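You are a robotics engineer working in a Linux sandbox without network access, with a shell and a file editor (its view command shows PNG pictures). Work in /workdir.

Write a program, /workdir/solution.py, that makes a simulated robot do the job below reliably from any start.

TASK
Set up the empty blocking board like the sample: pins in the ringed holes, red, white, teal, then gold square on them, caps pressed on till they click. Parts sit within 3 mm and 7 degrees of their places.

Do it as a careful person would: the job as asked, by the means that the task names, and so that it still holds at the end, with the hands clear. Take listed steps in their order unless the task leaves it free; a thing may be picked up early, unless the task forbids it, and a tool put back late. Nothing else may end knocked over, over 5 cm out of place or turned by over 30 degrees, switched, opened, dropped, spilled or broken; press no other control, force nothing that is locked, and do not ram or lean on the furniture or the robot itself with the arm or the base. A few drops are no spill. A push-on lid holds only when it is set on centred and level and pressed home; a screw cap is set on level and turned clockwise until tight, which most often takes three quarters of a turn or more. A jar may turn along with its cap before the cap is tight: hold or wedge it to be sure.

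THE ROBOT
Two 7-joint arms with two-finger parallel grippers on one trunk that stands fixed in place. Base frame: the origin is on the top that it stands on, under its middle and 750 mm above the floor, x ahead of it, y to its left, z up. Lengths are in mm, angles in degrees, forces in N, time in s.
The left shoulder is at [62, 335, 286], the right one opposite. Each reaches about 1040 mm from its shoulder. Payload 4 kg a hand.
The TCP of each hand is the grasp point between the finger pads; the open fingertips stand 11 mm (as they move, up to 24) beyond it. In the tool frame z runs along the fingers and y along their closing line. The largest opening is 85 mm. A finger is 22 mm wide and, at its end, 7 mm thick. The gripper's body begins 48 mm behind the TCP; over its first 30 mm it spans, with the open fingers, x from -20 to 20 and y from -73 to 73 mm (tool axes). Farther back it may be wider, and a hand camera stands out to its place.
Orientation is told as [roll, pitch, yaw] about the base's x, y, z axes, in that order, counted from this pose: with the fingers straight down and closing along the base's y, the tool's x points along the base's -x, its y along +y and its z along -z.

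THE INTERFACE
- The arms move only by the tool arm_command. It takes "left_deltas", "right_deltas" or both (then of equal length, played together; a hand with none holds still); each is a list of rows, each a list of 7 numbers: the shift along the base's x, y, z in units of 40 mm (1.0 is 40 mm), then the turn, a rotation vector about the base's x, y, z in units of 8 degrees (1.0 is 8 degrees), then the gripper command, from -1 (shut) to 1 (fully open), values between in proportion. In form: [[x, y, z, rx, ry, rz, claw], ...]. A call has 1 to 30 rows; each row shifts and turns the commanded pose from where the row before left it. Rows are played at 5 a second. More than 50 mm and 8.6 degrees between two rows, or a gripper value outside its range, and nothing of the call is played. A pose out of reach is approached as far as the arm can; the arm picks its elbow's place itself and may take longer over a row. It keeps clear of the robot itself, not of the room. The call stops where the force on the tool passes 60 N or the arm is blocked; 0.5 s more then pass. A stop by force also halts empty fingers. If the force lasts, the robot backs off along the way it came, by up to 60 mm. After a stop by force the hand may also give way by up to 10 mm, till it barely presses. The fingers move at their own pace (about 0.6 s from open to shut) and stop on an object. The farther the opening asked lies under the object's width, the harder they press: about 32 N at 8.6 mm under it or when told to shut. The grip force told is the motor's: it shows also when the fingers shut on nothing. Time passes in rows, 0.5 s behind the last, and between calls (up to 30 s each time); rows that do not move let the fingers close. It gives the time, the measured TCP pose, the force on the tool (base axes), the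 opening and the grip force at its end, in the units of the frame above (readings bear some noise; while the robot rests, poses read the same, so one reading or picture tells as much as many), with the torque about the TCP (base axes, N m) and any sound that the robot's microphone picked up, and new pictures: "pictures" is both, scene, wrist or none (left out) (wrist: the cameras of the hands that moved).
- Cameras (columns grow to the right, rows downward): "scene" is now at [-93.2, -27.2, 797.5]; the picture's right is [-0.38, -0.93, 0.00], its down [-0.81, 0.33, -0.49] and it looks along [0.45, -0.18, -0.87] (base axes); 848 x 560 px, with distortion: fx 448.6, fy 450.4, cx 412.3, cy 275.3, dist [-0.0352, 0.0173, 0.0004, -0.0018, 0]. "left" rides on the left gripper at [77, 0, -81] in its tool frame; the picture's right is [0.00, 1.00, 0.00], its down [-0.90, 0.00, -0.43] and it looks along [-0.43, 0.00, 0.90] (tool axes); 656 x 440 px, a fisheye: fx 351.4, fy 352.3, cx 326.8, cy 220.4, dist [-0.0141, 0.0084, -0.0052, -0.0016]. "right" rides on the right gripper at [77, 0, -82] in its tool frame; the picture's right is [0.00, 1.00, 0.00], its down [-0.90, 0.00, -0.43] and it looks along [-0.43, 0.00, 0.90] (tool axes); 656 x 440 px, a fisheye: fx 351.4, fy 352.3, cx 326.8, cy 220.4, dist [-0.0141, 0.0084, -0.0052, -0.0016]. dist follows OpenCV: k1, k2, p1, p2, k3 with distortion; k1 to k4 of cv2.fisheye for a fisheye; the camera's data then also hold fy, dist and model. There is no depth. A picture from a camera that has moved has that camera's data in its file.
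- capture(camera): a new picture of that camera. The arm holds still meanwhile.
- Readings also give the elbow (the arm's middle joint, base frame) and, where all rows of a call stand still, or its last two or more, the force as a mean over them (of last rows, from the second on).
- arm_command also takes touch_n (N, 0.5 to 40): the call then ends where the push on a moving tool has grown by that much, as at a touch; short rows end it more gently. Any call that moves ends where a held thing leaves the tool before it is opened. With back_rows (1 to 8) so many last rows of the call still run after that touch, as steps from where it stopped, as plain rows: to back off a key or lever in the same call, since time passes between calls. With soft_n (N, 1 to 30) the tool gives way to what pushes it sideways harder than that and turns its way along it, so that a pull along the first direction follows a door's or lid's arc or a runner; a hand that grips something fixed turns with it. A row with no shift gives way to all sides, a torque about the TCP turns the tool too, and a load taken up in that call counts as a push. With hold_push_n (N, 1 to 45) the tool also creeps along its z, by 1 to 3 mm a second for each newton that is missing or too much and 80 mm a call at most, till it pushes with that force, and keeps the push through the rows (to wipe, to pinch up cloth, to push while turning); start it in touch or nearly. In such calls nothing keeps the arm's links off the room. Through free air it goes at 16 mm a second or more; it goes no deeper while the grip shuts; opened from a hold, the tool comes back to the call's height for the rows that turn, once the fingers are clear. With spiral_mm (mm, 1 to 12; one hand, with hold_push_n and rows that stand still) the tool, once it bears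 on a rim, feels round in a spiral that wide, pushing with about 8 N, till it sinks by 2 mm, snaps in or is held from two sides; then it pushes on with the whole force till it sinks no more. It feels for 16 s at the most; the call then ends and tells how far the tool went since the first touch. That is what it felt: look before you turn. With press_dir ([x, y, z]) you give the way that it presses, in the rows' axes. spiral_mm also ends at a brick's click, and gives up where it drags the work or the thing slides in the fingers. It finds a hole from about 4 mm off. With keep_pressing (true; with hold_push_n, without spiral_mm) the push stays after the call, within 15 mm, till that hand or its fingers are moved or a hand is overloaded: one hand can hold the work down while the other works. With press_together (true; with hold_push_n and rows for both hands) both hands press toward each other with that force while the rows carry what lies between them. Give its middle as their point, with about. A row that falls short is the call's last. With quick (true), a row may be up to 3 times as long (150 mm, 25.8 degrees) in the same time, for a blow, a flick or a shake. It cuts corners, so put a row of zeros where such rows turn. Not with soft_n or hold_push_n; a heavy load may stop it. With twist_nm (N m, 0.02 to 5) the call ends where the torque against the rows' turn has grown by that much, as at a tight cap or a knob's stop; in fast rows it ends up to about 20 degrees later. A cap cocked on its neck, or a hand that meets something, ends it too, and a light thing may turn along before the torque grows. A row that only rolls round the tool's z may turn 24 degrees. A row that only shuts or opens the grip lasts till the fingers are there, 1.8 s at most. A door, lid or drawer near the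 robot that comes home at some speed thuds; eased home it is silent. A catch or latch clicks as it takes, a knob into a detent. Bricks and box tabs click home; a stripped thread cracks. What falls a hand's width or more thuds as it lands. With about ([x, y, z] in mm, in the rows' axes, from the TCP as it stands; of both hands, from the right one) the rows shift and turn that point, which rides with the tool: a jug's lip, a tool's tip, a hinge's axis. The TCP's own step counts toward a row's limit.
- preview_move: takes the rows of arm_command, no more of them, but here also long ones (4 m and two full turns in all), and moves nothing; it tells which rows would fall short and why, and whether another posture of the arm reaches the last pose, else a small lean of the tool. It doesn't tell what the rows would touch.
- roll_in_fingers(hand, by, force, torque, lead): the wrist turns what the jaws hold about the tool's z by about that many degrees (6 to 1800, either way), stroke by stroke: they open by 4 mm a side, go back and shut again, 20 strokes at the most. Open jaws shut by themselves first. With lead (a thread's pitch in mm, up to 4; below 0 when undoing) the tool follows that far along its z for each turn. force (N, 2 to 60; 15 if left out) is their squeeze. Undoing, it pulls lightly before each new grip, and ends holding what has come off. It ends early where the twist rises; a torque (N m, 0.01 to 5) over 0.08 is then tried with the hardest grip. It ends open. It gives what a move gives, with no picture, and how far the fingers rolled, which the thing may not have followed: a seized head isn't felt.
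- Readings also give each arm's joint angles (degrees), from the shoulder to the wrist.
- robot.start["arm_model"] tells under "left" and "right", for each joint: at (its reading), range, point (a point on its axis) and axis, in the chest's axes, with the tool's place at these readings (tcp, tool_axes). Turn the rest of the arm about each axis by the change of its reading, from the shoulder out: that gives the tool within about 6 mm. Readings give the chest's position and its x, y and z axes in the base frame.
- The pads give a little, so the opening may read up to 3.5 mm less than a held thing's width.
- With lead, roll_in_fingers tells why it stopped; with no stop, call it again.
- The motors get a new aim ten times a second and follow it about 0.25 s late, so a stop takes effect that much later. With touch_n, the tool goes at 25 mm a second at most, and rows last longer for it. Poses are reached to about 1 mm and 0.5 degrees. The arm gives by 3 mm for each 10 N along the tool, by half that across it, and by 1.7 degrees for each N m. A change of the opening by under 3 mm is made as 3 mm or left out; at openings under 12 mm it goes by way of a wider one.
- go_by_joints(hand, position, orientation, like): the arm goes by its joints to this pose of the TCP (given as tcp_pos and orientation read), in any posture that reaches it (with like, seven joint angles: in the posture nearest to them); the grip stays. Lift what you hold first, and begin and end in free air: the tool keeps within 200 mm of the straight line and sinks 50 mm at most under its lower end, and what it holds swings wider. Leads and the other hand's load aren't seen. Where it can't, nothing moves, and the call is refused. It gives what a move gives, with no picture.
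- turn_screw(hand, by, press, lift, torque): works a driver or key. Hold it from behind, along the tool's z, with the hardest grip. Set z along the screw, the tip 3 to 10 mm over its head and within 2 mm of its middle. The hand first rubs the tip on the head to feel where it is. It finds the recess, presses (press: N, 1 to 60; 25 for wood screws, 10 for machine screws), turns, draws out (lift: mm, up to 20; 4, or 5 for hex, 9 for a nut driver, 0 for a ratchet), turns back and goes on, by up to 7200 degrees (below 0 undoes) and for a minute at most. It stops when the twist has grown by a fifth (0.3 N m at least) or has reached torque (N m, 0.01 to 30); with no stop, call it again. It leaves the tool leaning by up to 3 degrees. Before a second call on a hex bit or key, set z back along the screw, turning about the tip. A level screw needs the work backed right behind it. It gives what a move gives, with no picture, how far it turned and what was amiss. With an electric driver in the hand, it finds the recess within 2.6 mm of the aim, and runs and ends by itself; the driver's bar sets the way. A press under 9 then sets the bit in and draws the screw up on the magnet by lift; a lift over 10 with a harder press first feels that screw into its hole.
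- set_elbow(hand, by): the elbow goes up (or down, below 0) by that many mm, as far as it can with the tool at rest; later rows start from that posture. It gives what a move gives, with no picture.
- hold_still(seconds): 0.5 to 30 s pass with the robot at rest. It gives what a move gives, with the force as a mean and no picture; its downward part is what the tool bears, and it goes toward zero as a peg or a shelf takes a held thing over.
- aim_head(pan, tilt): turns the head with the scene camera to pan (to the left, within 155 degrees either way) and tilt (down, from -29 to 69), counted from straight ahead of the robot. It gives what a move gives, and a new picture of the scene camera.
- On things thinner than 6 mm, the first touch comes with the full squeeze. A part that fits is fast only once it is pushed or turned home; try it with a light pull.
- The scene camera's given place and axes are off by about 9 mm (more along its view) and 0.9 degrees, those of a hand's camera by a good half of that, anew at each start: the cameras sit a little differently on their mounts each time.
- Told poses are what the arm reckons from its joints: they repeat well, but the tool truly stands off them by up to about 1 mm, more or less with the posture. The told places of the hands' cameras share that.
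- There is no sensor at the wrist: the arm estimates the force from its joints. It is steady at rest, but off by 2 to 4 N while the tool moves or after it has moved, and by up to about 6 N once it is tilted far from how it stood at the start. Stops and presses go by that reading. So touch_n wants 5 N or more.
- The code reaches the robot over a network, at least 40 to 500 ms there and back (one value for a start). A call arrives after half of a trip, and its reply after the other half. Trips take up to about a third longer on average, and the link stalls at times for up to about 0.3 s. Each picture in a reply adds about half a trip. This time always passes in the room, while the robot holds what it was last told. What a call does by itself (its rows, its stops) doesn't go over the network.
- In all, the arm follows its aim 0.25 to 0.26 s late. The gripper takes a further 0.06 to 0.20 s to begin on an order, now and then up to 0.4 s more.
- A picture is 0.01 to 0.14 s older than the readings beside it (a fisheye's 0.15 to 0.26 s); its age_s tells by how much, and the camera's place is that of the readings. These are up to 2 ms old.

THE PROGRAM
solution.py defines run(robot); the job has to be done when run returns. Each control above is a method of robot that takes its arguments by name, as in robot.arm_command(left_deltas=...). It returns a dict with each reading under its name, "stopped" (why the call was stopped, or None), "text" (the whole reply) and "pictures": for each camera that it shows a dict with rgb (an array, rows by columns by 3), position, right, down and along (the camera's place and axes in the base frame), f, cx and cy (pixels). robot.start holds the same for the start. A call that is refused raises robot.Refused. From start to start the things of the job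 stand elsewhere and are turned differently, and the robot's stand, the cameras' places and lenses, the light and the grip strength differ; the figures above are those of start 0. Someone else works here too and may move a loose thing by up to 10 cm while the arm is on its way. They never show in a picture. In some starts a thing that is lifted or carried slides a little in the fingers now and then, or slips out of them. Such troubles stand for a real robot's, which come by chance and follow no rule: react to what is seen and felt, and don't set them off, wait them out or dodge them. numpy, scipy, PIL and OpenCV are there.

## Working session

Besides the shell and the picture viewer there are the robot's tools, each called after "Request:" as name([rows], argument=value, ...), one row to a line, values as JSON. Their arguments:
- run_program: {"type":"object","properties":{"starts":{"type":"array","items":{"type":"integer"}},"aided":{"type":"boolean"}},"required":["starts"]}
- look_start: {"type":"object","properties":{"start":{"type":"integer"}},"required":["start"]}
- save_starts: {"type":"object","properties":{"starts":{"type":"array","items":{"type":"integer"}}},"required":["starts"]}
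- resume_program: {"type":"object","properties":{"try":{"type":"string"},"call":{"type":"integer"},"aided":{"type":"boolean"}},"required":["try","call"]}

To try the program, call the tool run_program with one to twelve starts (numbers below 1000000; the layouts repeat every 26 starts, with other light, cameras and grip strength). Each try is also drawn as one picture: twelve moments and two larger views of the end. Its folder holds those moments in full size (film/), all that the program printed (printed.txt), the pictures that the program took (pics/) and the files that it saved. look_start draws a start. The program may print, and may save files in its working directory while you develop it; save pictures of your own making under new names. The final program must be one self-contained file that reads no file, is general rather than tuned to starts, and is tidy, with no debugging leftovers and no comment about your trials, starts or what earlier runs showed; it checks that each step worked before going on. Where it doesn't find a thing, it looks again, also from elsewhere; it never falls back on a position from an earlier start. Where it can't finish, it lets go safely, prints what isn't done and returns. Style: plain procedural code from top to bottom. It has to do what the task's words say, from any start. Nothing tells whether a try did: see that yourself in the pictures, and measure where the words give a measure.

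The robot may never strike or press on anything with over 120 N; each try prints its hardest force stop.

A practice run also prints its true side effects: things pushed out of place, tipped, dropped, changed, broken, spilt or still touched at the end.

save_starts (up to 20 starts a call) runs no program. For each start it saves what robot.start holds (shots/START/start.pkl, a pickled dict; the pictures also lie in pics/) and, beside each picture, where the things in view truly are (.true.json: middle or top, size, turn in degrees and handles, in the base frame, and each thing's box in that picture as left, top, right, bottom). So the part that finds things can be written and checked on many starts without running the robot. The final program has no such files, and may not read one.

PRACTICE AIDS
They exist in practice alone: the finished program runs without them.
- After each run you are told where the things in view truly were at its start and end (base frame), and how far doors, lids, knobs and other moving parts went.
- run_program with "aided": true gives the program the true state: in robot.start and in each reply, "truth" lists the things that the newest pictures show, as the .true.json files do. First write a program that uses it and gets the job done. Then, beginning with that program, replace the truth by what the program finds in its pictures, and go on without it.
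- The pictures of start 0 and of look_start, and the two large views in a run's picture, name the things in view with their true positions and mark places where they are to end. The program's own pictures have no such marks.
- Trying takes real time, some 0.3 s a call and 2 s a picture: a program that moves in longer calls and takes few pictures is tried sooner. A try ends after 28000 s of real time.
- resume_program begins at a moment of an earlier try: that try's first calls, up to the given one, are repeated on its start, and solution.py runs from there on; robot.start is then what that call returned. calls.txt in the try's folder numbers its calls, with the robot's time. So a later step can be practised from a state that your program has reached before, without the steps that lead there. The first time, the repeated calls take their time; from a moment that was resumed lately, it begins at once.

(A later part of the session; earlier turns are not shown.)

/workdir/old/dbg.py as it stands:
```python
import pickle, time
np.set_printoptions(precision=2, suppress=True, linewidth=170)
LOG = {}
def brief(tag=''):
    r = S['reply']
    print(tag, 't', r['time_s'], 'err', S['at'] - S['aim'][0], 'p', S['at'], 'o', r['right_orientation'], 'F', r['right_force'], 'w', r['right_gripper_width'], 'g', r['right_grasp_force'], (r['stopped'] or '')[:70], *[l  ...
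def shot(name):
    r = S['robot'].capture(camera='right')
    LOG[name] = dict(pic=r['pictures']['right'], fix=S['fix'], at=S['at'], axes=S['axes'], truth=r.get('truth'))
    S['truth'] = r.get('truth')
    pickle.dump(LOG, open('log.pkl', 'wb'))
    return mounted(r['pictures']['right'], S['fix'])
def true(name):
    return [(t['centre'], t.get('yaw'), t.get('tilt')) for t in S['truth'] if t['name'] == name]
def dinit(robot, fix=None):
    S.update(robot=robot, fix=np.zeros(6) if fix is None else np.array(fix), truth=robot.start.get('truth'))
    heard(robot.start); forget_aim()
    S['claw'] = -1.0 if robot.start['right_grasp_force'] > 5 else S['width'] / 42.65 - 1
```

Request:
run_program(starts=[401,402,403,404,405,406,407,408,409,410], aided=true)

```text
start 401: the program ran to its end; ended at 485 s after 255 calls; force stops 0; side effects: none; picture: runs/020_start401/film.png
truly, at the start (base frame, mm): blocking board middle [449.0, -255.0, 11.0], turned 65.0 degrees; blocking pin middle [490.0, -109.0, 36.0], turned 50.0 degrees; blocking pin middle [519.0, -75.0, 36.0], turned 50.0 degrees; blocking pin middle [547.0, -40.0, 36.0], turned 50.0 degrees; blocking pin middle [576.0, -6.0, 36.0], turned 50.0 degrees; granny square middle [230.0, -375.0, 19.0], turned 45.0 degrees; granny square middle [358.0, -376.0, 19.0], turned 45.0 degrees; granny square middle [294.0, -439.0, 19.0], turned 45.0 degrees; granny square middle [295.0, -312.0, 19.0], turned 45.0 degrees; pin cap middle [232.0, -176.0, 7.0], turned -85.0 degrees; pin cap middle [643.0, 91.0, 7.0], turned 146.0 degrees; pin cap middle [340.0, -154.0, 7.0], turned -55.0 degrees; pin cap middle [557.0, -226.0, 7.0], turned 130.0 degrees; pin rack middle [533.0, -57.0, 10.0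], turned 50.0 degrees; rubber stamp middle [382.0, 28.0, 39.0], turned 45.0 degrees; kitchen scale tare button middle [559.0, 197.0, 19.0], slid to -0.0 (shut 0.0, open 2.0)
truly, at the end (base frame, mm): blocking board middle [449.0, -255.0, 11.0], turned 65.0 degrees; blocking pin middle [458.0, -279.0, 38.0], turned 50.0 degrees; blocking pin middle [474.0, -245.0, 38.0], turned 28.0 degrees; blocking pin middle [424.0, -264.0, 38.0], turned 50.0 degrees; blocking pin middle [440.0, -229.0, 38.0], turned 60.0 degrees; granny square middle [261.0, -363.0, 16.0], turned 43.0 degrees; granny square middle [449.0, -254.0, 25.0], turned 65.0 degrees; granny square middle [344.0, -334.0, 16.0], turned 47.0 degrees; granny square middle [288.0, -309.0, 19.0], turned 47.0 degrees; pin cap middle [232.0, -176.0, 7.0], turned -85.0 degrees; pin cap middle [643.0, 91.0, 7.0], turned 146.0 degrees; pin cap middle [340.0, -154.0, 7.0], turned -55.0 degrees; pin cap middle [557.0, -226.0, 7.0], turned 130.0 degrees; drying stand middle [290.0, -368.0, 8.0], turned 47.0 degrees; count key middle [232.0, -100.0, 25.0], slid to -0.0 (shut 0.0, open 2.0); zero key middle [260.0, -72.0, 25.0], slid to -0.0 (shut 0.0, open 2.0)
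truly, parts that move: kitchen scale tare button slides from 0 (shut) to 2 (open) mm: -0 at the start, -0 to -0 on the way, -0 at the end; press lever turns from 0 (shut) to 65 (open) degrees: -0 at the start, -0 to -0 on the way, -0 at the end; zero key slides from 0 (shut) to 2 (open) mm: -0 at the start, -0 to -0 on the way, -0 at the end; count key slides from 0 (shut) to 2 (open) mm: -0 at the start, -0 to -0 on the way, -0 at the end
injected square 1 [315.4, -350.2, 121.8]
landed granny square [-51.0, -16.0] [264.0, -366.0, 16.0] tilt 16
injected square 2 [447.7, -254.9, 106.2]
landed granny square [1.0, 1.0] [449.0, -254.0, 25.0] tilt 0
injected square 3 [349.9, -311.7, 176.6]
landed granny square [-6.0, -22.0] [344.0, -334.0, 22.0] tilt 7
landed granny square [49.0, -23.0] [344.0, -334.0, 16.0] tilt 16
real 625

start 402: the program ran to its end; ended at 224 s after 125 calls; force stops 0; side effects: none; picture: runs/020_start402/film.png
truly, at the start (base frame, mm): blocking board middle [356.0, -184.0, 11.0], turned 158.0 degrees; blocking pin middle [500.0, -102.0, 36.0], turned 43.0 degrees; blocking pin middle [533.0, -71.0, 36.0], turned 43.0 degrees; blocking pin middle [566.0, -41.0, 36.0], turned 43.0 degrees; blocking pin middle [599.0, -10.0, 36.0], turned 43.0 degrees; granny square middle [193.0, -337.0, 19.0], turned 42.0 degrees; granny square middle [320.0, -343.0, 19.0], turned 42.0 degrees; granny square middle [253.0, -403.0, 19.0], turned 42.0 degrees; granny square middle [259.0, -276.0, 19.0], turned 42.0 degrees; pin cap middle [457.0, -266.0, 7.0], turned -95.0 degrees; pin cap middle [597.0, -195.0, 7.0], turned -72.0 degrees; pin cap middle [365.0, -54.0, 7.0], turned -169.0 degrees; pin cap middle [447.0, 69.0, 7.0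], turned -38.0 degrees; rubber stamp middle [382.0, 28.0, 39.0], turned 45.0 degrees; zero key middle [260.0, -72.0, 25.0], slid to -0.0 (shut 0.0, open 2.0); count key middle [232.0, -100.0, 25.0], slid to -0.0 (shut 0.0, open 2.0)
truly, at the end (base frame, mm): blocking board middle [356.0, -184.0, 11.0], turned 158.0 degrees; blocking pin middle [287.0, -125.0, 3.0], turned 44.0 degrees; blocking pin middle [367.0, -209.0, 38.0], turned 42.0 degrees; blocking pin middle [262.0, -171.0, 3.0], turned 118.0 degrees; blocking pin middle [596.0, -13.0, 36.0], turned 43.0 degrees; granny square middle [193.0, -337.0, 19.0], turned 42.0 degrees; granny square middle [320.0, -343.0, 19.0], turned 42.0 degrees; granny square middle [253.0, -403.0, 19.0], turned 42.0 degrees; granny square middle [259.0, -276.0, 19.0], turned 42.0 degrees; pin cap middle [457.0, -266.0, 7.0], turned -95.0 degrees; pin cap middle [597.0, -195.0, 7.0], turned -72.0 degrees; pin cap middle [365.0, -54.0, 7.0], turned -169.0 degrees; pin cap middle [447.0, 69.0, 7.0], turned -38.0 degrees; count key middle [232.0, -100.0, 25.0], slid to -0.0 (shut 0.0, open 2.0); zero key middle [260.0, -72.0, 25.0], slid to -0.0 (shut 0.0, open 2.0); row counter middle [233.0, -78.0, 12.0], turned 45.0 degrees
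truly, parts that move: zero key slides from 0 (shut) to 2 (open) mm: -0 at the start, -0 to -0 on the way, -0 at the end; count key slides from 0 (shut) to 2 (open) mm: -0 at the start, -0 to -0 on the way, -0 at the end; kitchen scale tare button slides from 0 (shut) to 2 (open) mm: -0 at the start, -0 to -0 on the way, -0 at the end
injected pin 1 [315.5, -142.8, 151.6]
landed blocking pin [-28.0, 18.0] [287.0, -125.0, 3.0] tilt 90
injected pin 2 [370.2, -221.9, 101.1]
missed the arm was stopped on its way
injected pin 3 [315.2, -142.4, 152.1]
landed blocking pin [-53.0, -29.0] [262.0, -171.0, 3.0] tilt 90
real 334

start 403: the program ran to its end; ended at 202 s after 143 calls; force stops 0; side effects: none; picture: runs/020_start403/film.png
truly, at the start (base frame, mm): blocking board middle [444.0, -227.0, 11.0], turned -41.0 degrees; blocking pin middle [459.0, -41.0, 36.0], turned 35.0 degrees; blocking pin middle [496.0, -15.0, 36.0], turned 35.0 degrees; blocking pin middle [533.0, 12.0, 36.0], turned 35.0 degrees; blocking pin middle [569.0, 38.0, 36.0], turned 35.0 degrees; granny square middle [212.0, -347.0, 19.0], turned 74.0 degrees; granny square middle [323.0, -286.0, 19.0], turned 74.0 degrees; granny square middle [298.0, -372.0, 19.0], turned 74.0 degrees; granny square middle [237.0, -261.0, 19.0], turned 74.0 degrees; pin cap middle [584.0, -105.0, 7.0], turned 105.0 degrees; pin cap middle [355.0, -166.0, 7.0], turned 66.0 degrees; pin cap middle [709.0, 19.0, 7.0], turned 0.0 degrees; pin cap middle [612.0, -60.0, 7.0], turned -166.0 degrees; bead cup middle [368.0, 438.0, 30.0], turned 45.0 degrees; drying stand middle [267.0, -316.0, 8.0], turned 74.0 degrees; press lever middle [174.0, 463.0, 224.0], turned to -0.0 degrees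 (shut 0.0, open 65.0)
truly, at the end (base frame, mm): blocking board middle [444.0, -227.0, 11.0], turned -41.0 degrees; blocking pin middle [374.0, -154.0, 3.0], turned 53.0 degrees; blocking pin middle [481.0, -306.0, 3.0], turned 6.0 degrees; blocking pin middle [373.0, -138.0, 3.0], turned 45.0 degrees; blocking pin middle [569.0, 38.0, 36.0], turned 32.0 degrees; granny square middle [212.0, -347.0, 19.0], turned 74.0 degrees; granny square middle [323.0, -286.0, 19.0], turned 74.0 degrees; granny square middle [298.0, -372.0, 19.0], turned 74.0 degrees; granny square middle [237.0, -261.0, 19.0], turned 74.0 degrees; pin cap middle [584.0, -105.0, 7.0], turned 105.0 degrees; pin cap middle [355.0, -166.0, 7.0], turned 66.0 degrees; pin cap middle [709.0, 19.0, 7.0], turned 0.0 degrees; pin cap middle [612.0, -60.0, 7.0], turned -166.0 degrees; pin rack middle [514.0, -2.0, 10.0], turned 35.0 degrees; rubber stamp middle [382.0, 28.0, 39.0], turned 45.0 degrees; kitchen scale tare button middle [559.0, 197.0, 19.0], slid to -0.0 (shut 0.0, open 2.0)
truly, parts that move: press lever turns from 0 (shut) to 65 (open) degrees: -0 at the start, -0 to -0 on the way, -0 at the end; zero key slides from 0 (shut) to 2 (open) mm: -0 at the start, -0 to -0 on the way, -0 at the end; count key slides from 0 (shut) to 2 (open) mm: -0 at the start, -0 to -0 on the way, -0 at the end; kitchen scale tare button slides from 0 (shut) to 2 (open) mm: -0 at the start, -0 to -0 on the way, -0 at the end
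injected pin 1 [411.2, -178.8, 152.3]
landed blocking pin [-37.0, 25.0] [374.0, -154.0, 3.0] tilt 90
injected pin 2 [447.4, -266.5, 113.7]
landed blocking pin [34.0, -40.0] [481.0, -306.0, 3.0] tilt 90
injected pin 3 [410.3, -178.6, 152.2]
landed blocking pin [-37.0, 41.0] [373.0, -138.0, 3.0] tilt 90
injected pin 4 [546.4, 7.0, 157.4]
not seen blocking pin
real 313

start 404: the program ran to its end; ended at 208 s after 164 calls; force stops 0; side effects: none; picture: runs/020_start404/film.png
truly, at the start (base frame, mm): blocking board middle [387.0, -139.0, 11.0], turned -47.0 degrees; blocking pin middle [475.0, -22.0, 36.0], turned 41.0 degrees; blocking pin middle [509.0, 7.0, 36.0], turned 41.0 degrees; blocking pin middle [542.0, 37.0, 36.0], turned 41.0 degrees; blocking pin middle [576.0, 67.0, 36.0], turned 41.0 degrees; granny square middle [186.0, -360.0, 19.0], turned 49.0 degrees; granny square middle [313.0, -352.0, 19.0], turned 49.0 degrees; granny square middle [254.0, -419.0, 19.0], turned 49.0 degrees; granny square middle [246.0, -292.0, 19.0], turned 49.0 degrees; pin cap middle [573.0, -74.0, 7.0], turned -174.0 degrees; pin cap middle [514.0, -140.0, 7.0], turned -107.0 degrees; pin cap middle [552.0, -164.0, 7.0], turned -107.0 degrees; pin cap middle [431.0, -259.0, 7.0], turned -36.0 degrees; rubber stamp middle [382.0, 28.0, 39.0], turned 45.0 degrees; pin rack middle [525.0, 22.0, 10.0], turned 41.0 degrees; kitchen scale middle [460.0, 219.0, 9.0], turned 45.0 degrees
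truly, at the end (base frame, mm): blocking board middle [387.0, -139.0, 11.0], turned -47.0 degrees; blocking pin middle [289.0, -85.0, 3.0], turned 142.0 degrees; blocking pin middle [303.0, -80.0, 3.0], turned -34.0 degrees; blocking pin middle [410.0, -177.0, 25.0], turned -138.0 degrees; blocking pin middle [340.0, -89.0, 18.0], turned 48.0 degrees; granny square middle [186.0, -360.0, 19.0], turned 49.0 degrees; granny square middle [313.0, -352.0, 19.0], turned 49.0 degrees; granny square middle [254.0, -419.0, 19.0], turned 49.0 degrees; granny square middle [246.0, -292.0, 19.0], turned 49.0 degrees; pin cap middle [573.0, -74.0, 7.0], turned -174.0 degrees; pin cap middle [514.0, -140.0, 7.0], turned -107.0 degrees; pin cap middle [552.0, -164.0, 7.0], turned -107.0 degrees; pin cap middle [431.0, -259.0, 7.0], turned -36.0 degrees; zero key middle [260.0, -72.0, 25.0], slid to -0.0 (shut 0.0, open 2.0); count key middle [232.0, -100.0, 25.0], slid to -0.0 (shut 0.0, open 2.0); row counter middle [233.0, -78.0, 12.0], turned 45.0 degrees
truly, parts that move: press ram slides from 0 (shut) to 24 (open) mm: -0 at the start, -0 to -0 on the way, -0 at the end; zero key slides from 0 (shut) to 2 (open) mm: -0 at the start, -0 to -0 on the way, -0 at the end; count key slides from 0 (shut) to 2 (open) mm: -0 at the start, -0 to -0 on the way, -0 at the end; kitchen scale tare button slides from 0 (shut) to 2 (open) mm: -0 at the start, -0 to -0 on the way, -0 at the end
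injected pin 1 [349.0, -95.8, 151.9]
landed blocking pin [-1.0, -3.0] [348.0, -99.0, 32.0] tilt 11
injected pin 2 [350.2, -96.8, 151.8]
landed blocking pin [-57.0, 9.0] [293.0, -88.0, 3.0] tilt 90
injected pin 3 [386.0, -181.4, 112.0]
landed blocking pin [24.0, 4.0] [410.0, -177.0, 25.0] tilt 90
injected pin 4 [348.8, -97.4, 152.8]
landed blocking pin [-9.0, 8.0] [340.0, -89.0, 18.0] tilt 61
real 332

start 405: the program ran to its end; ended at 452 s after 267 calls; force stops 0; side effects: none; picture: runs/020_start405/film.png
truly, at the start (base frame, mm): blocking board middle [394.0, -153.0, 11.0], turned -18.0 degrees; blocking pin middle [538.0, -73.0, 36.0], turned 49.0 degrees; blocking pin middle [567.0, -39.0, 36.0], turned 49.0 degrees; blocking pin middle [597.0, -6.0, 36.0], turned 49.0 degrees; blocking pin middle [627.0, 28.0, 36.0], turned 49.0 degrees; granny square middle [241.0, -367.0, 19.0], turned 52.0 degrees; granny square middle [367.0, -351.0, 19.0], turned 52.0 degrees; granny square middle [312.0, -422.0, 19.0], turned 52.0 degrees; granny square middle [296.0, -296.0, 19.0], turned 52.0 degrees; pin cap middle [439.0, -307.0, 7.0], turned 107.0 degrees; pin cap middle [444.0, -17.0, 7.0], turned 9.0 degrees; pin cap middle [639.0, -71.0, 7.0], turned -3.0 degrees; pin cap middle [498.0, -114.0, 7.0], turned 1.0 degrees; pin rack middle [582.0, -22.0, 10.0], turned 49.0 degrees; kitchen scale tare button middle [559.0, 197.0, 19.0], slid to -0.0 (shut 0.0, open 2.0); rubber stamp middle [382.0, 28.0, 39.0], turned 45.0 degrees
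truly, at the end (base frame, mm): blocking board middle [394.0, -153.0, 11.0], turned -18.0 degrees; blocking pin middle [407.0, -177.0, 38.0], turned 49.0 degrees; blocking pin middle [418.0, -141.0, 38.0], turned 49.0 degrees; blocking pin middle [371.0, -165.0, 38.0], turned 49.0 degrees; blocking pin middle [382.0, -129.0, 38.0], turned 49.0 degrees; granny square middle [333.0, -287.0, 24.0], turned 36.0 degrees; granny square middle [349.0, -220.0, 17.0], turned 12.0 degrees; granny square middle [393.0, -153.0, 25.0], turned -18.0 degrees; granny square middle [296.0, -296.0, 19.0], turned 52.0 degrees; pin cap middle [439.0, -307.0, 7.0], turned 107.0 degrees; pin cap middle [444.0, -17.0, 7.0], turned 9.0 degrees; pin cap middle [639.0, -71.0, 7.0], turned -3.0 degrees; pin cap middle [498.0, -114.0, 7.0], turned 1.0 degrees; zero key middle [260.0, -72.0, 25.0], slid to -0.0 (shut 0.0, open 2.0); count key middle [232.0, -100.0, 25.0], slid to -0.0 (shut 0.0, open 2.0); row counter middle [233.0, -78.0, 12.0], turned 45.0 degrees
truly, parts that move: kitchen scale tare button slides from 0 (shut) to 2 (open) mm: -0 at the start, -0 to -0 on the way, -0 at the end; zero key slides from 0 (shut) to 2 (open) mm: -0 at the start, -0 to -0 on the way, -0 at the end; count key slides from 0 (shut) to 2 (open) mm: -0 at the start, -0 to -0 on the way, -0 at the end
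injected square 1 [345.8, -250.0, 122.6]
landed granny square [-31.0, -33.0] [315.0, -283.0, 25.0] tilt 0
injected square 2 [340.6, -181.7, 202.3]
landed granny square [-8.0, -105.0] [333.0, -287.0, 24.0] tilt 32
injected square 3 [394.8, -153.5, 106.7]
landed granny square [-2.0, 0.0] [393.0, -153.0, 25.0] tilt 0
not seen granny square
real 656

start 406: the program ran to its end; ended at 169 s after 126 calls; force stops 0; side effects: block pin is still touched; picture: runs/020_start406/film.png
truly, at the start (base frame, mm): blocking board middle [504.0, -214.0, 11.0], turned 24.0 degrees; blocking pin middle [484.0, -67.0, 36.0], turned 45.0 degrees; blocking pin middle [516.0, -35.0, 36.0], turned 45.0 degrees; blocking pin middle [547.0, -3.0, 36.0], turned 45.0 degrees; blocking pin middle [579.0, 29.0, 36.0], turned 45.0 degrees; granny square middle [253.0, -332.0, 19.0], turned 30.0 degrees; granny square middle [376.0, -364.0, 19.0], turned 30.0 degrees; granny square middle [299.0, -410.0, 19.0], turned 30.0 degrees; granny square middle [331.0, -287.0, 19.0], turned 30.0 degrees; pin cap middle [726.0, -58.0, 7.0], turned 171.0 degrees; pin cap middle [636.0, -37.0, 7.0], turned -5.0 degrees; pin cap middle [617.0, -158.0, 7.0], turned 92.0 degrees; pin cap middle [405.0, -266.0, 7.0], turned 76.0 degrees; pin rack middle [532.0, -19.0, 10.0], turned 45.0 degrees; rubber stamp middle [382.0, 28.0, 39.0], turned 45.0 degrees; kitchen scale tare button middle [559.0, 197.0, 19.0], slid to -0.0 (shut 0.0, open 2.0)
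truly, at the end (base frame, mm): blocking board middle [504.0, -214.0, 11.0], turned 24.0 degrees; blocking pin middle [420.0, -145.0, 3.0], turned 162.0 degrees; blocking pin middle [493.0, -57.0, 23.0], turned -45.0 degrees; blocking pin middle [547.0, -3.0, 36.0], turned 44.0 degrees; blocking pin middle [542.0, -229.0, 111.0], turned 45.0 degrees; granny square middle [253.0, -332.0, 19.0], turned 30.0 degrees; granny square middle [376.0, -364.0, 19.0], turned 30.0 degrees; granny square middle [299.0, -410.0, 19.0], turned 30.0 degrees; granny square middle [331.0, -287.0, 19.0], turned 30.0 degrees; pin cap middle [726.0, -58.0, 7.0], turned 171.0 degrees; pin cap middle [636.0, -37.0, 7.0], turned -5.0 degrees; pin cap middle [617.0, -158.0, 7.0], turned 92.0 degrees; pin cap middle [405.0, -266.0, 7.0], turned 76.0 degrees; pin rack middle [531.0, -19.0, 10.0], turned 45.0 degrees; drying stand middle [315.0, -348.0, 8.0], turned 30.0 degrees; rubber stamp middle [382.0, 28.0, 39.0], turned 45.0 degrees
truly, parts that move: kitchen scale tare button slides from 0 (shut) to 2 (open) mm: -0 at the start, -0 to -0 on the way, -0 at the end; zero key slides from 0 (shut) to 2 (open) mm: -0 at the start, -0 to -0 on the way, -0 at the end; count key slides from 0 (shut) to 2 (open) mm: -0 at the start, -0 to -0 on the way, -0 at the end
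injected pin 1 [463.1, -173.8, 151.7]
landed blocking pin [-43.0, 29.0] [420.0, -145.0, 3.0] tilt 90
injected pin 2 [489.0, -104.2, 158.2]
landed blocking pin [4.0, 47.0] [493.0, -57.0, 23.0] tilt 90
injected pin 3 [529.3, -37.5, 157.8]
not seen blocking pin
injected pin 4 [542.6, -229.0, 100.6]
missed the arm was stopped on its way
real 285

start 407: the program ran to its end; ended at 379 s after 261 calls; force stops 0; side effects: none; picture: runs/020_start407/film.png
truly, at the start (base frame, mm): blocking board middle [369.0, -174.0, 11.0], turned 52.0 degrees; blocking pin middle [492.0, -42.0, 36.0], turned 16.0 degrees; blocking pin middle [535.0, -29.0, 36.0], turned 16.0 degrees; blocking pin middle [578.0, -17.0, 36.0], turned 16.0 degrees; blocking pin middle [621.0, -4.0, 36.0], turned 16.0 degrees; granny square middle [197.0, -329.0, 19.0], turned 33.0 degrees; granny square middle [321.0, -355.0, 19.0], turned 33.0 degrees; granny square middle [245.0, -404.0, 19.0], turned 33.0 degrees; granny square middle [272.0, -280.0, 19.0], turned 33.0 degrees; pin cap middle [625.0, -144.0, 7.0], turned 96.0 degrees; pin cap middle [428.0, -280.0, 7.0], turned -170.0 degrees; pin cap middle [481.0, -267.0, 7.0], turned 174.0 degrees; pin cap middle [462.0, -137.0, 7.0], turned 89.0 degrees; pin rack middle [557.0, -23.0, 10.0], turned 16.0 degrees; kitchen scale tare button middle [559.0, 197.0, 19.0], slid to -0.0 (shut 0.0, open 2.0); rubber stamp middle [382.0, 28.0, 39.0], turned 45.0 degrees
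truly, at the end (base frame, mm): blocking board middle [369.0, -174.0, 11.0], turned 52.0 degrees; blocking pin middle [372.0, -201.0, 38.0], turned 16.0 degrees; blocking pin middle [395.0, -171.0, 38.0], turned 16.0 degrees; blocking pin middle [342.0, -178.0, 38.0], turned 16.0 degrees; blocking pin middle [365.0, -148.0, 38.0], turned 16.0 degrees; granny square middle [311.0, -129.0, 16.0], turned 141.0 degrees; granny square middle [369.0, -175.0, 25.0], turned 52.0 degrees; granny square middle [296.0, -211.0, 17.0], turned 30.0 degrees; granny square middle [368.0, -174.0, 31.0], turned 52.0 degrees; pin cap middle [625.0, -144.0, 7.0], turned 96.0 degrees; pin cap middle [428.0, -280.0, 7.0], turned -170.0 degrees; pin cap middle [481.0, -267.0, 7.0], turned 174.0 degrees; pin cap middle [462.0, -137.0, 7.0], turned 89.0 degrees; zero key middle [260.0, -72.0, 25.0], slid to -0.0 (shut 0.0, open 2.0); count key middle [232.0, -100.0, 25.0], slid to -0.0 (shut 0.0, open 2.0); row counter middle [233.0, -78.0, 12.0], turned 45.0 degrees
truly, parts that move: kitchen scale tare button slides from 0 (shut) to 2 (open) mm: -0 at the start, -0 to -0 on the way, -0 at the end; press lever turns from 0 (shut) to 65 (open) degrees: -0 at the start, -0 to -0 on the way, -0 at the end; zero key slides from 0 (shut) to 2 (open) mm: -0 at the start, -0 to -0 on the way, -0 at the end; count key slides from 0 (shut) to 2 (open) mm: -0 at the start, -0 to -0 on the way, -0 at the end
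injected square 1 [309.5, -127.0, 106.4]
landed granny square [2.0, -2.0] [311.0, -129.0, 16.0] tilt 27
injected square 2 [370.8, -175.2, 107.9]
landed granny square [-2.0, 0.0] [369.0, -175.0, 25.0] tilt 0
injected square 3 [302.2, -186.5, 177.2]
landed granny square [-6.0, -26.0] [296.0, -212.0, 25.0] tilt 0
injected square 4 [370.6, -173.5, 107.2]
landed granny square [-3.0, -0.0] [368.0, -174.0, 31.0] tilt 0
real 521

start 408: the program ran to its end; ended at 194 s after 145 calls; force stops 0; side effects: none; picture: runs/020_start408/film.png
truly, at the start (base frame, mm): blocking board middle [430.0, -234.0, 11.0], turned -97.0 degrees; blocking pin middle [539.0, -130.0, 36.0], turned 78.0 degrees; blocking pin middle [548.0, -86.0, 36.0], turned 78.0 degrees; blocking pin middle [558.0, -42.0, 36.0], turned 78.0 degrees; blocking pin middle [568.0, 2.0, 36.0], turned 78.0 degrees; granny square middle [204.0, -329.0, 19.0], turned 26.0 degrees; granny square middle [324.0, -371.0, 19.0], turned 26.0 degrees; granny square middle [243.0, -410.0, 19.0], turned 26.0 degrees; granny square middle [285.0, -290.0, 19.0], turned 26.0 degrees; pin cap middle [601.0, -164.0, 7.0], turned 110.0 degrees; pin cap middle [647.0, 94.0, 7.0], turned 149.0 degrees; pin cap middle [578.0, -205.0, 7.0], turned -106.0 degrees; pin cap middle [398.0, 93.0, 7.0], turned -116.0 degrees; bead cup middle [368.0, 438.0, 30.0], turned 45.0 degrees; press lever middle [174.0, 463.0, 224.0], turned to -0.0 degrees (shut 0.0, open 65.0); press ram middle [184.0, 453.0, 109.0], slid to -0.0 (shut 0.0, open 24.0)
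truly, at the end (base frame, mm): blocking board middle [430.0, -234.0, 11.0], turned -97.0 degrees; blocking pin middle [353.0, -240.0, 3.0], turned 152.0 degrees; blocking pin middle [509.0, -297.0, 3.0], turned 121.0 degrees; blocking pin middle [457.0, -266.0, 54.0], turned 76.0 degrees; blocking pin middle [394.0, -232.0, 25.0], turned 66.0 degrees; granny square middle [204.0, -329.0, 19.0], turned 26.0 degrees; granny square middle [324.0, -371.0, 19.0], turned 26.0 degrees; granny square middle [243.0, -410.0, 19.0], turned 26.0 degrees; granny square middle [285.0, -290.0, 19.0], turned 26.0 degrees; pin cap middle [601.0, -164.0, 7.0], turned 110.0 degrees; pin cap middle [647.0, 94.0, 7.0], turned 149.0 degrees; pin cap middle [578.0, -205.0, 7.0], turned -106.0 degrees; pin cap middle [398.0, 93.0, 7.0], turned -116.0 degrees; drying stand middle [264.0, -350.0, 8.0], turned 26.0 degrees; zero key middle [260.0, -72.0, 25.0], slid to -0.0 (shut 0.0, open 2.0); count key middle [232.0, -100.0, 25.0], slid to -0.0 (shut 0.0, open 2.0)
truly, parts that move: press lever turns from 0 (shut) to 65 (open) degrees: -0 at the start, -0 to -0 on the way, -0 at the end; press ram slides from 0 (shut) to 24 (open) mm: -0 at the start, -0 to -0 on the way, -0 at the end; zero key slides from 0 (shut) to 2 (open) mm: -0 at the start, -0 to -0 on the way, -0 at the end; count key slides from 0 (shut) to 2 (open) mm: -0 at the start, -0 to -0 on the way, -0 at the end; kitchen scale tare button slides from 0 (shut) to 2 (open) mm: -0 at the start, -0 to -0 on the way, -0 at the end
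injected pin 1 [372.7, -220.9, 153.1]
landed blocking pin [-20.0, -19.0] [353.0, -240.0, 3.0] tilt 90
injected pin 2 [455.3, -264.9, 101.4]
landed blocking pin [54.0, -32.0] [509.0, -297.0, 3.0] tilt 90
injected pin 3 [455.6, -264.4, 110.5]
not seen blocking pin
injected pin 4 [372.9, -220.8, 152.9]
landed blocking pin [21.0, -11.0] [394.0, -232.0, 25.0] tilt 90
real 298

start 409: the program ran to its end; ended at 415 s after 260 calls; force stops 0; side effects: none; picture: runs/020_start409/film.png
truly, at the start (base frame, mm): blocking board middle [441.0, -250.0, 11.0], turned 139.0 degrees; blocking pin middle [536.0, -120.0, 36.0], turned 82.0 degrees; blocking pin middle [542.0, -75.0, 36.0], turned 82.0 degrees; blocking pin middle [549.0, -31.0, 36.0], turned 82.0 degrees; blocking pin middle [555.0, 14.0, 36.0], turned 82.0 degrees; granny square middle [189.0, -344.0, 19.0], turned 63.0 degrees; granny square middle [310.0, -304.0, 19.0], turned 63.0 degrees; granny square middle [270.0, -384.0, 19.0], turned 63.0 degrees; granny square middle [229.0, -263.0, 19.0], turned 63.0 degrees; pin cap middle [369.0, -85.0, 7.0], turned -32.0 degrees; pin cap middle [590.0, -171.0, 7.0], turned -40.0 degrees; pin cap middle [465.0, 25.0, 7.0], turned 178.0 degrees; pin cap middle [478.0, -157.0, 7.0], turned -131.0 degrees; rubber stamp middle [382.0, 28.0, 39.0], turned 45.0 degrees; zero key middle [260.0, -72.0, 25.0], slid to -0.0 (shut 0.0, open 2.0); count key middle [232.0, -100.0, 25.0], slid to -0.0 (shut 0.0, open 2.0)
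truly, at the end (base frame, mm): blocking board middle [440.0, -250.0, 11.0], turned 139.0 degrees; blocking pin middle [467.0, -248.0, 38.0], turned 82.0 degrees; blocking pin middle [442.0, -277.0, 38.0], turned 82.0 degrees; blocking pin middle [438.0, -223.0, 38.0], turned 82.0 degrees; blocking pin middle [414.0, -252.0, 38.0], turned 82.0 degrees; granny square middle [495.0, -298.0, 16.0], turned 49.0 degrees; granny square middle [389.0, -205.0, 18.0], turned 141.0 degrees; granny square middle [371.0, -315.0, 3.0], turned 62.0 degrees; granny square middle [440.0, -250.0, 25.0], turned 49.0 degrees; pin cap middle [369.0, -85.0, 7.0], turned -32.0 degrees; pin cap middle [590.0, -171.0, 7.0], turned -40.0 degrees; pin cap middle [465.0, 25.0, 7.0], turned 178.0 degrees; pin cap middle [478.0, -157.0, 7.0], turned -131.0 degrees; drying stand middle [250.0, -324.0, 8.0], turned 63.0 degrees; pin rack middle [546.0, -54.0, 10.0], turned 82.0 degrees; zero key middle [260.0, -72.0, 25.0], slid to -0.0 (shut 0.0, open 2.0)
truly, parts that move: zero key slides from 0 (shut) to 2 (open) mm: -0 at the start, -0 to -0 on the way, -0 at the end; count key slides from 0 (shut) to 2 (open) mm: -0 at the start, -0 to -0 on the way, -0 at the end; kitchen scale tare button slides from 0 (shut) to 2 (open) mm: -0 at the start, -0 to -0 on the way, -0 at the end
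injected square 1 [495.2, -299.7, 106.1]
landed granny square [-0.0, 2.0] [495.0, -298.0, 16.0] tilt 28
injected square 2 [387.8, -206.7, 105.8]
landed granny square [1.0, 2.0] [389.0, -205.0, 18.0] tilt 31
injected square 3 [381.8, -308.6, 176.6]
landed granny square [-11.0, -6.0] [371.0, -315.0, 3.0] tilt 0
injected square 4 [440.4, -250.9, 108.6]
landed granny square [-0.0, 1.0] [440.0, -250.0, 25.0] tilt 0
real 574

start 410: the program ran to its end; ended at 368 s after 250 calls; force stops 0; side effects: none; picture: runs/020_start410/film.png
truly, at the start (base frame, mm): blocking board middle [371.0, -150.0, 11.0], turned 57.0 degrees; blocking pin middle [491.0, -116.0, 36.0], turned 34.0 degrees; blocking pin middle [528.0, -90.0, 36.0], turned 34.0 degrees; blocking pin middle [565.0, -65.0, 36.0], turned 34.0 degrees; blocking pin middle [603.0, -39.0, 36.0], turned 34.0 degrees; granny square middle [232.0, -413.0, 19.0], turned 80.0 degrees; granny square middle [337.0, -340.0, 19.0], turned 80.0 degrees; granny square middle [321.0, -429.0, 19.0], turned 80.0 degrees; granny square middle [248.0, -324.0, 19.0], turned 80.0 degrees; pin cap middle [319.0, -32.0, 7.0], turned 7.0 degrees; pin cap middle [610.0, -172.0, 7.0], turned -85.0 degrees; pin cap middle [463.0, -251.0, 7.0], turned 36.0 degrees; pin cap middle [519.0, -203.0, 7.0], turned 94.0 degrees; rubber stamp middle [382.0, 28.0, 39.0], turned 45.0 degrees; pin rack middle [547.0, -78.0, 10.0], turned 34.0 degrees; kitchen scale tare button middle [559.0, 197.0, 19.0], slid to -0.0 (shut 0.0, open 2.0)
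truly, at the end (base frame, mm): blocking board middle [371.0, -150.0, 11.0], turned 57.0 degrees; blocking pin middle [491.0, -116.0, 36.0], turned 43.0 degrees; blocking pin middle [377.0, -176.0, 38.0], turned 34.0 degrees; blocking pin middle [397.0, -144.0, 38.0], turned 34.0 degrees; blocking pin middle [344.0, -156.0, 38.0], turned 35.0 degrees; granny square middle [366.0, -255.0, 3.0], turned 64.0 degrees; granny square middle [355.0, -142.0, 47.0], turned 137.0 degrees; granny square middle [372.0, -149.0, 69.0], turned 147.0 degrees; granny square middle [247.0, -325.0, 19.0], turned 80.0 degrees; pin cap middle [319.0, -32.0, 7.0], turned 7.0 degrees; pin cap middle [610.0, -172.0, 7.0], turned -85.0 degrees; pin cap middle [463.0, -251.0, 7.0], turned 36.0 degrees; pin cap middle [519.0, -203.0, 7.0], turned 94.0 degrees; zero key middle [260.0, -72.0, 25.0], slid to -0.0 (shut 0.0, open 2.0); count key middle [232.0, -100.0, 25.0], slid to -0.0 (shut 0.0, open 2.0); row counter middle [233.0, -78.0, 12.0], turned 45.0 degrees
truly, parts that move: kitchen scale tare button slides from 0 (shut) to 2 (open) mm: -0 at the start, -0 to -0 on the way, -0 at the end; zero key slides from 0 (shut) to 2 (open) mm: -0 at the start, -0 to -0 on the way, -0 at the end; count key slides from 0 (shut) to 2 (open) mm: -0 at the start, -0 to -0 on the way, -0 at the end
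not seen blocking pin
injected square 1 [427.0, -186.3, 121.8]
landed granny square [-61.0, -69.0] [366.0, -255.0, 3.0] tilt 0
injected square 2 [369.8, -150.6, 107.3]
landed granny square [-15.0, 9.0] [355.0, -142.0, 48.0] tilt 59
injected square 3 [369.2, -150.0, 106.8]
landed granny square [3.0, 1.0] [372.0, -149.0, 69.0] tilt 19
injected square 4 [255.7, -298.1, 122.1]
landed granny square [116.0, 149.0] [372.0, -149.0, 69.0] tilt 19
real 528
```

```bash
cd /workdir && ls && wc -l src/* && cat mk.sh && cat full.py && cat dbg.py && cat e6.py
```

```text
cam0.py
capd.py
cape.py
caps.pkl
capv.py
crop.py
dbg.py
dev.py
e1.py
e2.py
e3.py
e4.py
e5.py
e6.py
ed.py
evv.py
full.py
inhand.py
lg.py
lib0.py
mk.sh
mkcaps.py
mont.py
moved.py
newcap.py
old
pics
pinh.py
pr.sh
runs
shots
show.py
solution.py
src
start0
stats.py
summ.py
t1.py
t10.py
t2.py
t3.py
t4.py
t5.py
t6.py
t7.py
t8.py
t9.py
tcap.py
tcap2.py
texp.py
tflip.py
tflip2.py
theld.py
tik.py
tsq.py
  175 src/a_geom.py
  101 src/b_board.py
   82 src/c_rack.py
  100 src/d_square.py
   83 src/e_cap.py
  323 src/m_motion.py
  163 src/n_look.py
   50 src/p_pins.py
  103 src/q_squares.py
  269 src/r_caps.py
   85 src/s_run.py
 1534 total
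#!/bin/bash
# mk.sh exp.py : library + debug helpers + experiment
cat /workdir/src/[a-y]_*.py /workdir/dbg.py "$1" > /workdir/solution.py
run = logged(run)


import pickle, time, sys, traceback
np.set_printoptions(precision=2, suppress=True, linewidth=170)
LOG = []; DROPS = {}
TRACE = open('trace.txt', 'w')
import builtins
def print(*a, **k):
    builtins.print(*a, file=TRACE, flush=True)
    if str(a[0]).startswith(('Trying', 'Done', 'Not done', 'real', 'Traceback')): builtins.print(*a)
class Logged:
    def __init__(self, robot):
        self.r = robot; self.start = robot.start; self.Refused = robot.Refused; self.n = 0
        self.last = None; self.count = {}; self.wait = None
    def inject(self, name, kw):
        held = S.get('held')
        if held != self.last or held and S['origin'] is not self.origin:
            self.last, self.origin, self.wait = held, S.get('origin'), None
            if held:
                self.count[held] = self.count.get(held, 0) + 1
                self.wait = DROPS.get((held, self.count[held]))
        if self.wait is None or name not in ('arm_command', 'go_by_joints'): return
        if name == 'go_by_joints':
            if self.wait > 20: self.wait -= 20; return
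            rows = [[*((np.array(kw['position']) - S['at']) / 40 / 20).tolist(), 0, 0, 0, S['claw']]] * 20
        else:
            rows = kw['right_deltas']
            if self.wait >= len(rows) or 'touch_n' in kw: self.wait = max(self.wait - len(rows), 0); return
        k, self.wait = self.wait, None
        wide = min(1.0, (S['width'] + 9) / 42.5 - 1)
        more = [r[:6] + [wide] for r in (rows[k:] + [[0] * 7] * 3)[:3]]
        self.r.arm_command(right_deltas=rows[:k] + more + [[0] * 6 + [wide]] * 2)
        r = self.r.arm_command(right_deltas=[[0] * 6 + [S['claw']]] * 3)
        builtins.print('injected', held, self.count[held], r['right_tcp_pos'])
        return dict(r, stopped='the held thing left the tool')
    def __getattr__(self, name):
        def call(**kw):
            who = [f.name for f in traceback.extract_stack()[:-1] if f.name not in ('call', 'play', 'path', 'move', 'run', '<module>', 'persist', 'inner', '_run_code', '_run_module_as_main', 'run_path', '_run_module_code')][-3:]
            r = self.inject(name, kw) or getattr(self.r, name)(**kw); self.n += 1
            e = dict(n=self.n, name=name, who=who, reply={k: v for k, v in r.items() if k not in ('pictures',)}, fix=S.get('fix'), at=S.get('at'), axes=S.get('axes'),
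                     state={k: (np.array(v) if isinstance(v, np.ndarray) else v) for k, v in S.items() if k in ('board', 'rack', 'held', 'point', 'sample', 'aim')})
            if r.get('pictures'):
                e['pics'] = {c: dict(p, rgb=cv2.imencode('.png', p['rgb'])[1]) for c, p in r['pictures'].items()}
            LOG.append(e)
            if name == 'preview_move':
                if 'would fall short' in r['text']: print('  #%d preview' % self.n, '/'.join(who), r['text'][:260].replace('\n', ' '))
            elif name == 'capture':
                print('  #%d capture' % self.n, '/'.join(who))
            elif 'right_tcp_pos' in r:
                print('  #%d' % self.n, '/'.join(who), 't', r['time_s'], r['right_tcp_pos'], r['right_orientation'], 'F', r['right_force'], 'w', r['right_gripper_width'], r['right_grasp_force'],
                      'J', [round(j) for j in r['right_joint angles']], (r['stopped'] or '')[:90], r.get('heard') or '', r['text'][-300:] if 'spiral_mm' in kw else '')
            return r
        return call
def dump():
    pickle.dump(LOG, open('log.pkl', 'wb'))
def logged(job):
    def inner(robot):
        t = time.time()
        try:
            job(Logged(robot))
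        except Exception:
            print(traceback.format_exc()[-700:].join(['Traceback ', '']))
        finally:
            dump(); print('real', round(time.time() - t))
    return inner
def views(name):
    get_clear(None)
    set_opening(60)
    lost = S['lost']
    look_at(np.r_[lost[:2], 0], azimuth(lost) + 180, 22.0, 220.0)
    ts = [t for t in LOG[-1]['reply']['truth'] if t['name'] == name and all(np.linalg.norm(np.array(t['centre']) - k) > 5 for k in KNOWN)]
    for t in ts[:1]:
        builtins.print('landed', name, (np.array(t['centre']) - lost)[:2].round().tolist(), t['centre'], 'tilt', t['tilt'])
        c = np.array(t['centre'], float)
        look_at(c, azimuth(lost) + 180, 26.0); look_at(c, azimuth(lost) + 180, 0.0); look_at(c, azimuth(lost) + 100, 0.0)
    if not ts: builtins.print('not seen', name)
KNOWN = []
def note():
    KNOWN.extend(np.array(t['centre'], float) for e in LOG for t in e['reply'].get('truth') or [] if t['centre'][2] < 62)
def job(robot):
    S.update({'robot': robot, 'fix': np.zeros(6), 'tones': None, 'claw': 1.0, 'attitude': np.zeros(3), 'sounds': '',
              'held': None, 'lost': None, 'failed': [], 'views': [], 'overviews': [],
              'board': None, 'rack': None, 'sample': None, 'squares': {}, 'caps': [],
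              'slots': [0, 1, 2, 3], 'open': [0, 1, 2, 3], 'bare': [0, 1, 2, 3], 'to press': []})
    scene = robot.start['pictures']['scene']
    note_sample(mounted(toned(scene, tone_curves(mounted(scene, S['fix']))), S['fix']))
    park_other_arm(robot); swing(*HOME); persist(calibrate)
    rng = np.random.default_rng(int(abs(scene['f']) * 1000))
    pins = rng.random() < 0.55
    for k in range(1, 5):
        if pins: DROPS['pin', k] = int(rng.integers(3, 26))
        else: DROPS['square', k] = int(rng.integers(2, 40))
    for k in range(4):
        try:
            note(); set_pin()
        except Missed as m:
            if not S['held'] and S['lost'] is not None: views('blocking pin')
            else: builtins.print('missed', m); get_clear(m)
    for k in range(4 * (not pins)):
        try:
            note(); take_square(COLOURS[k], 0); note(); view_board(lambda: board_view(square_with_board(), S['point']))
            move(*holding_at(np.r_[S['board'][:2], PIN_TOP + 18], square_with_board(), S['point'])); play(still(20)); play(still(20))
        except Missed as m:
            if not S['held'] and S['lost'] is not None: views('granny square')
            else: builtins.print('missed', m); get_clear(m)
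run = logged(job)
```

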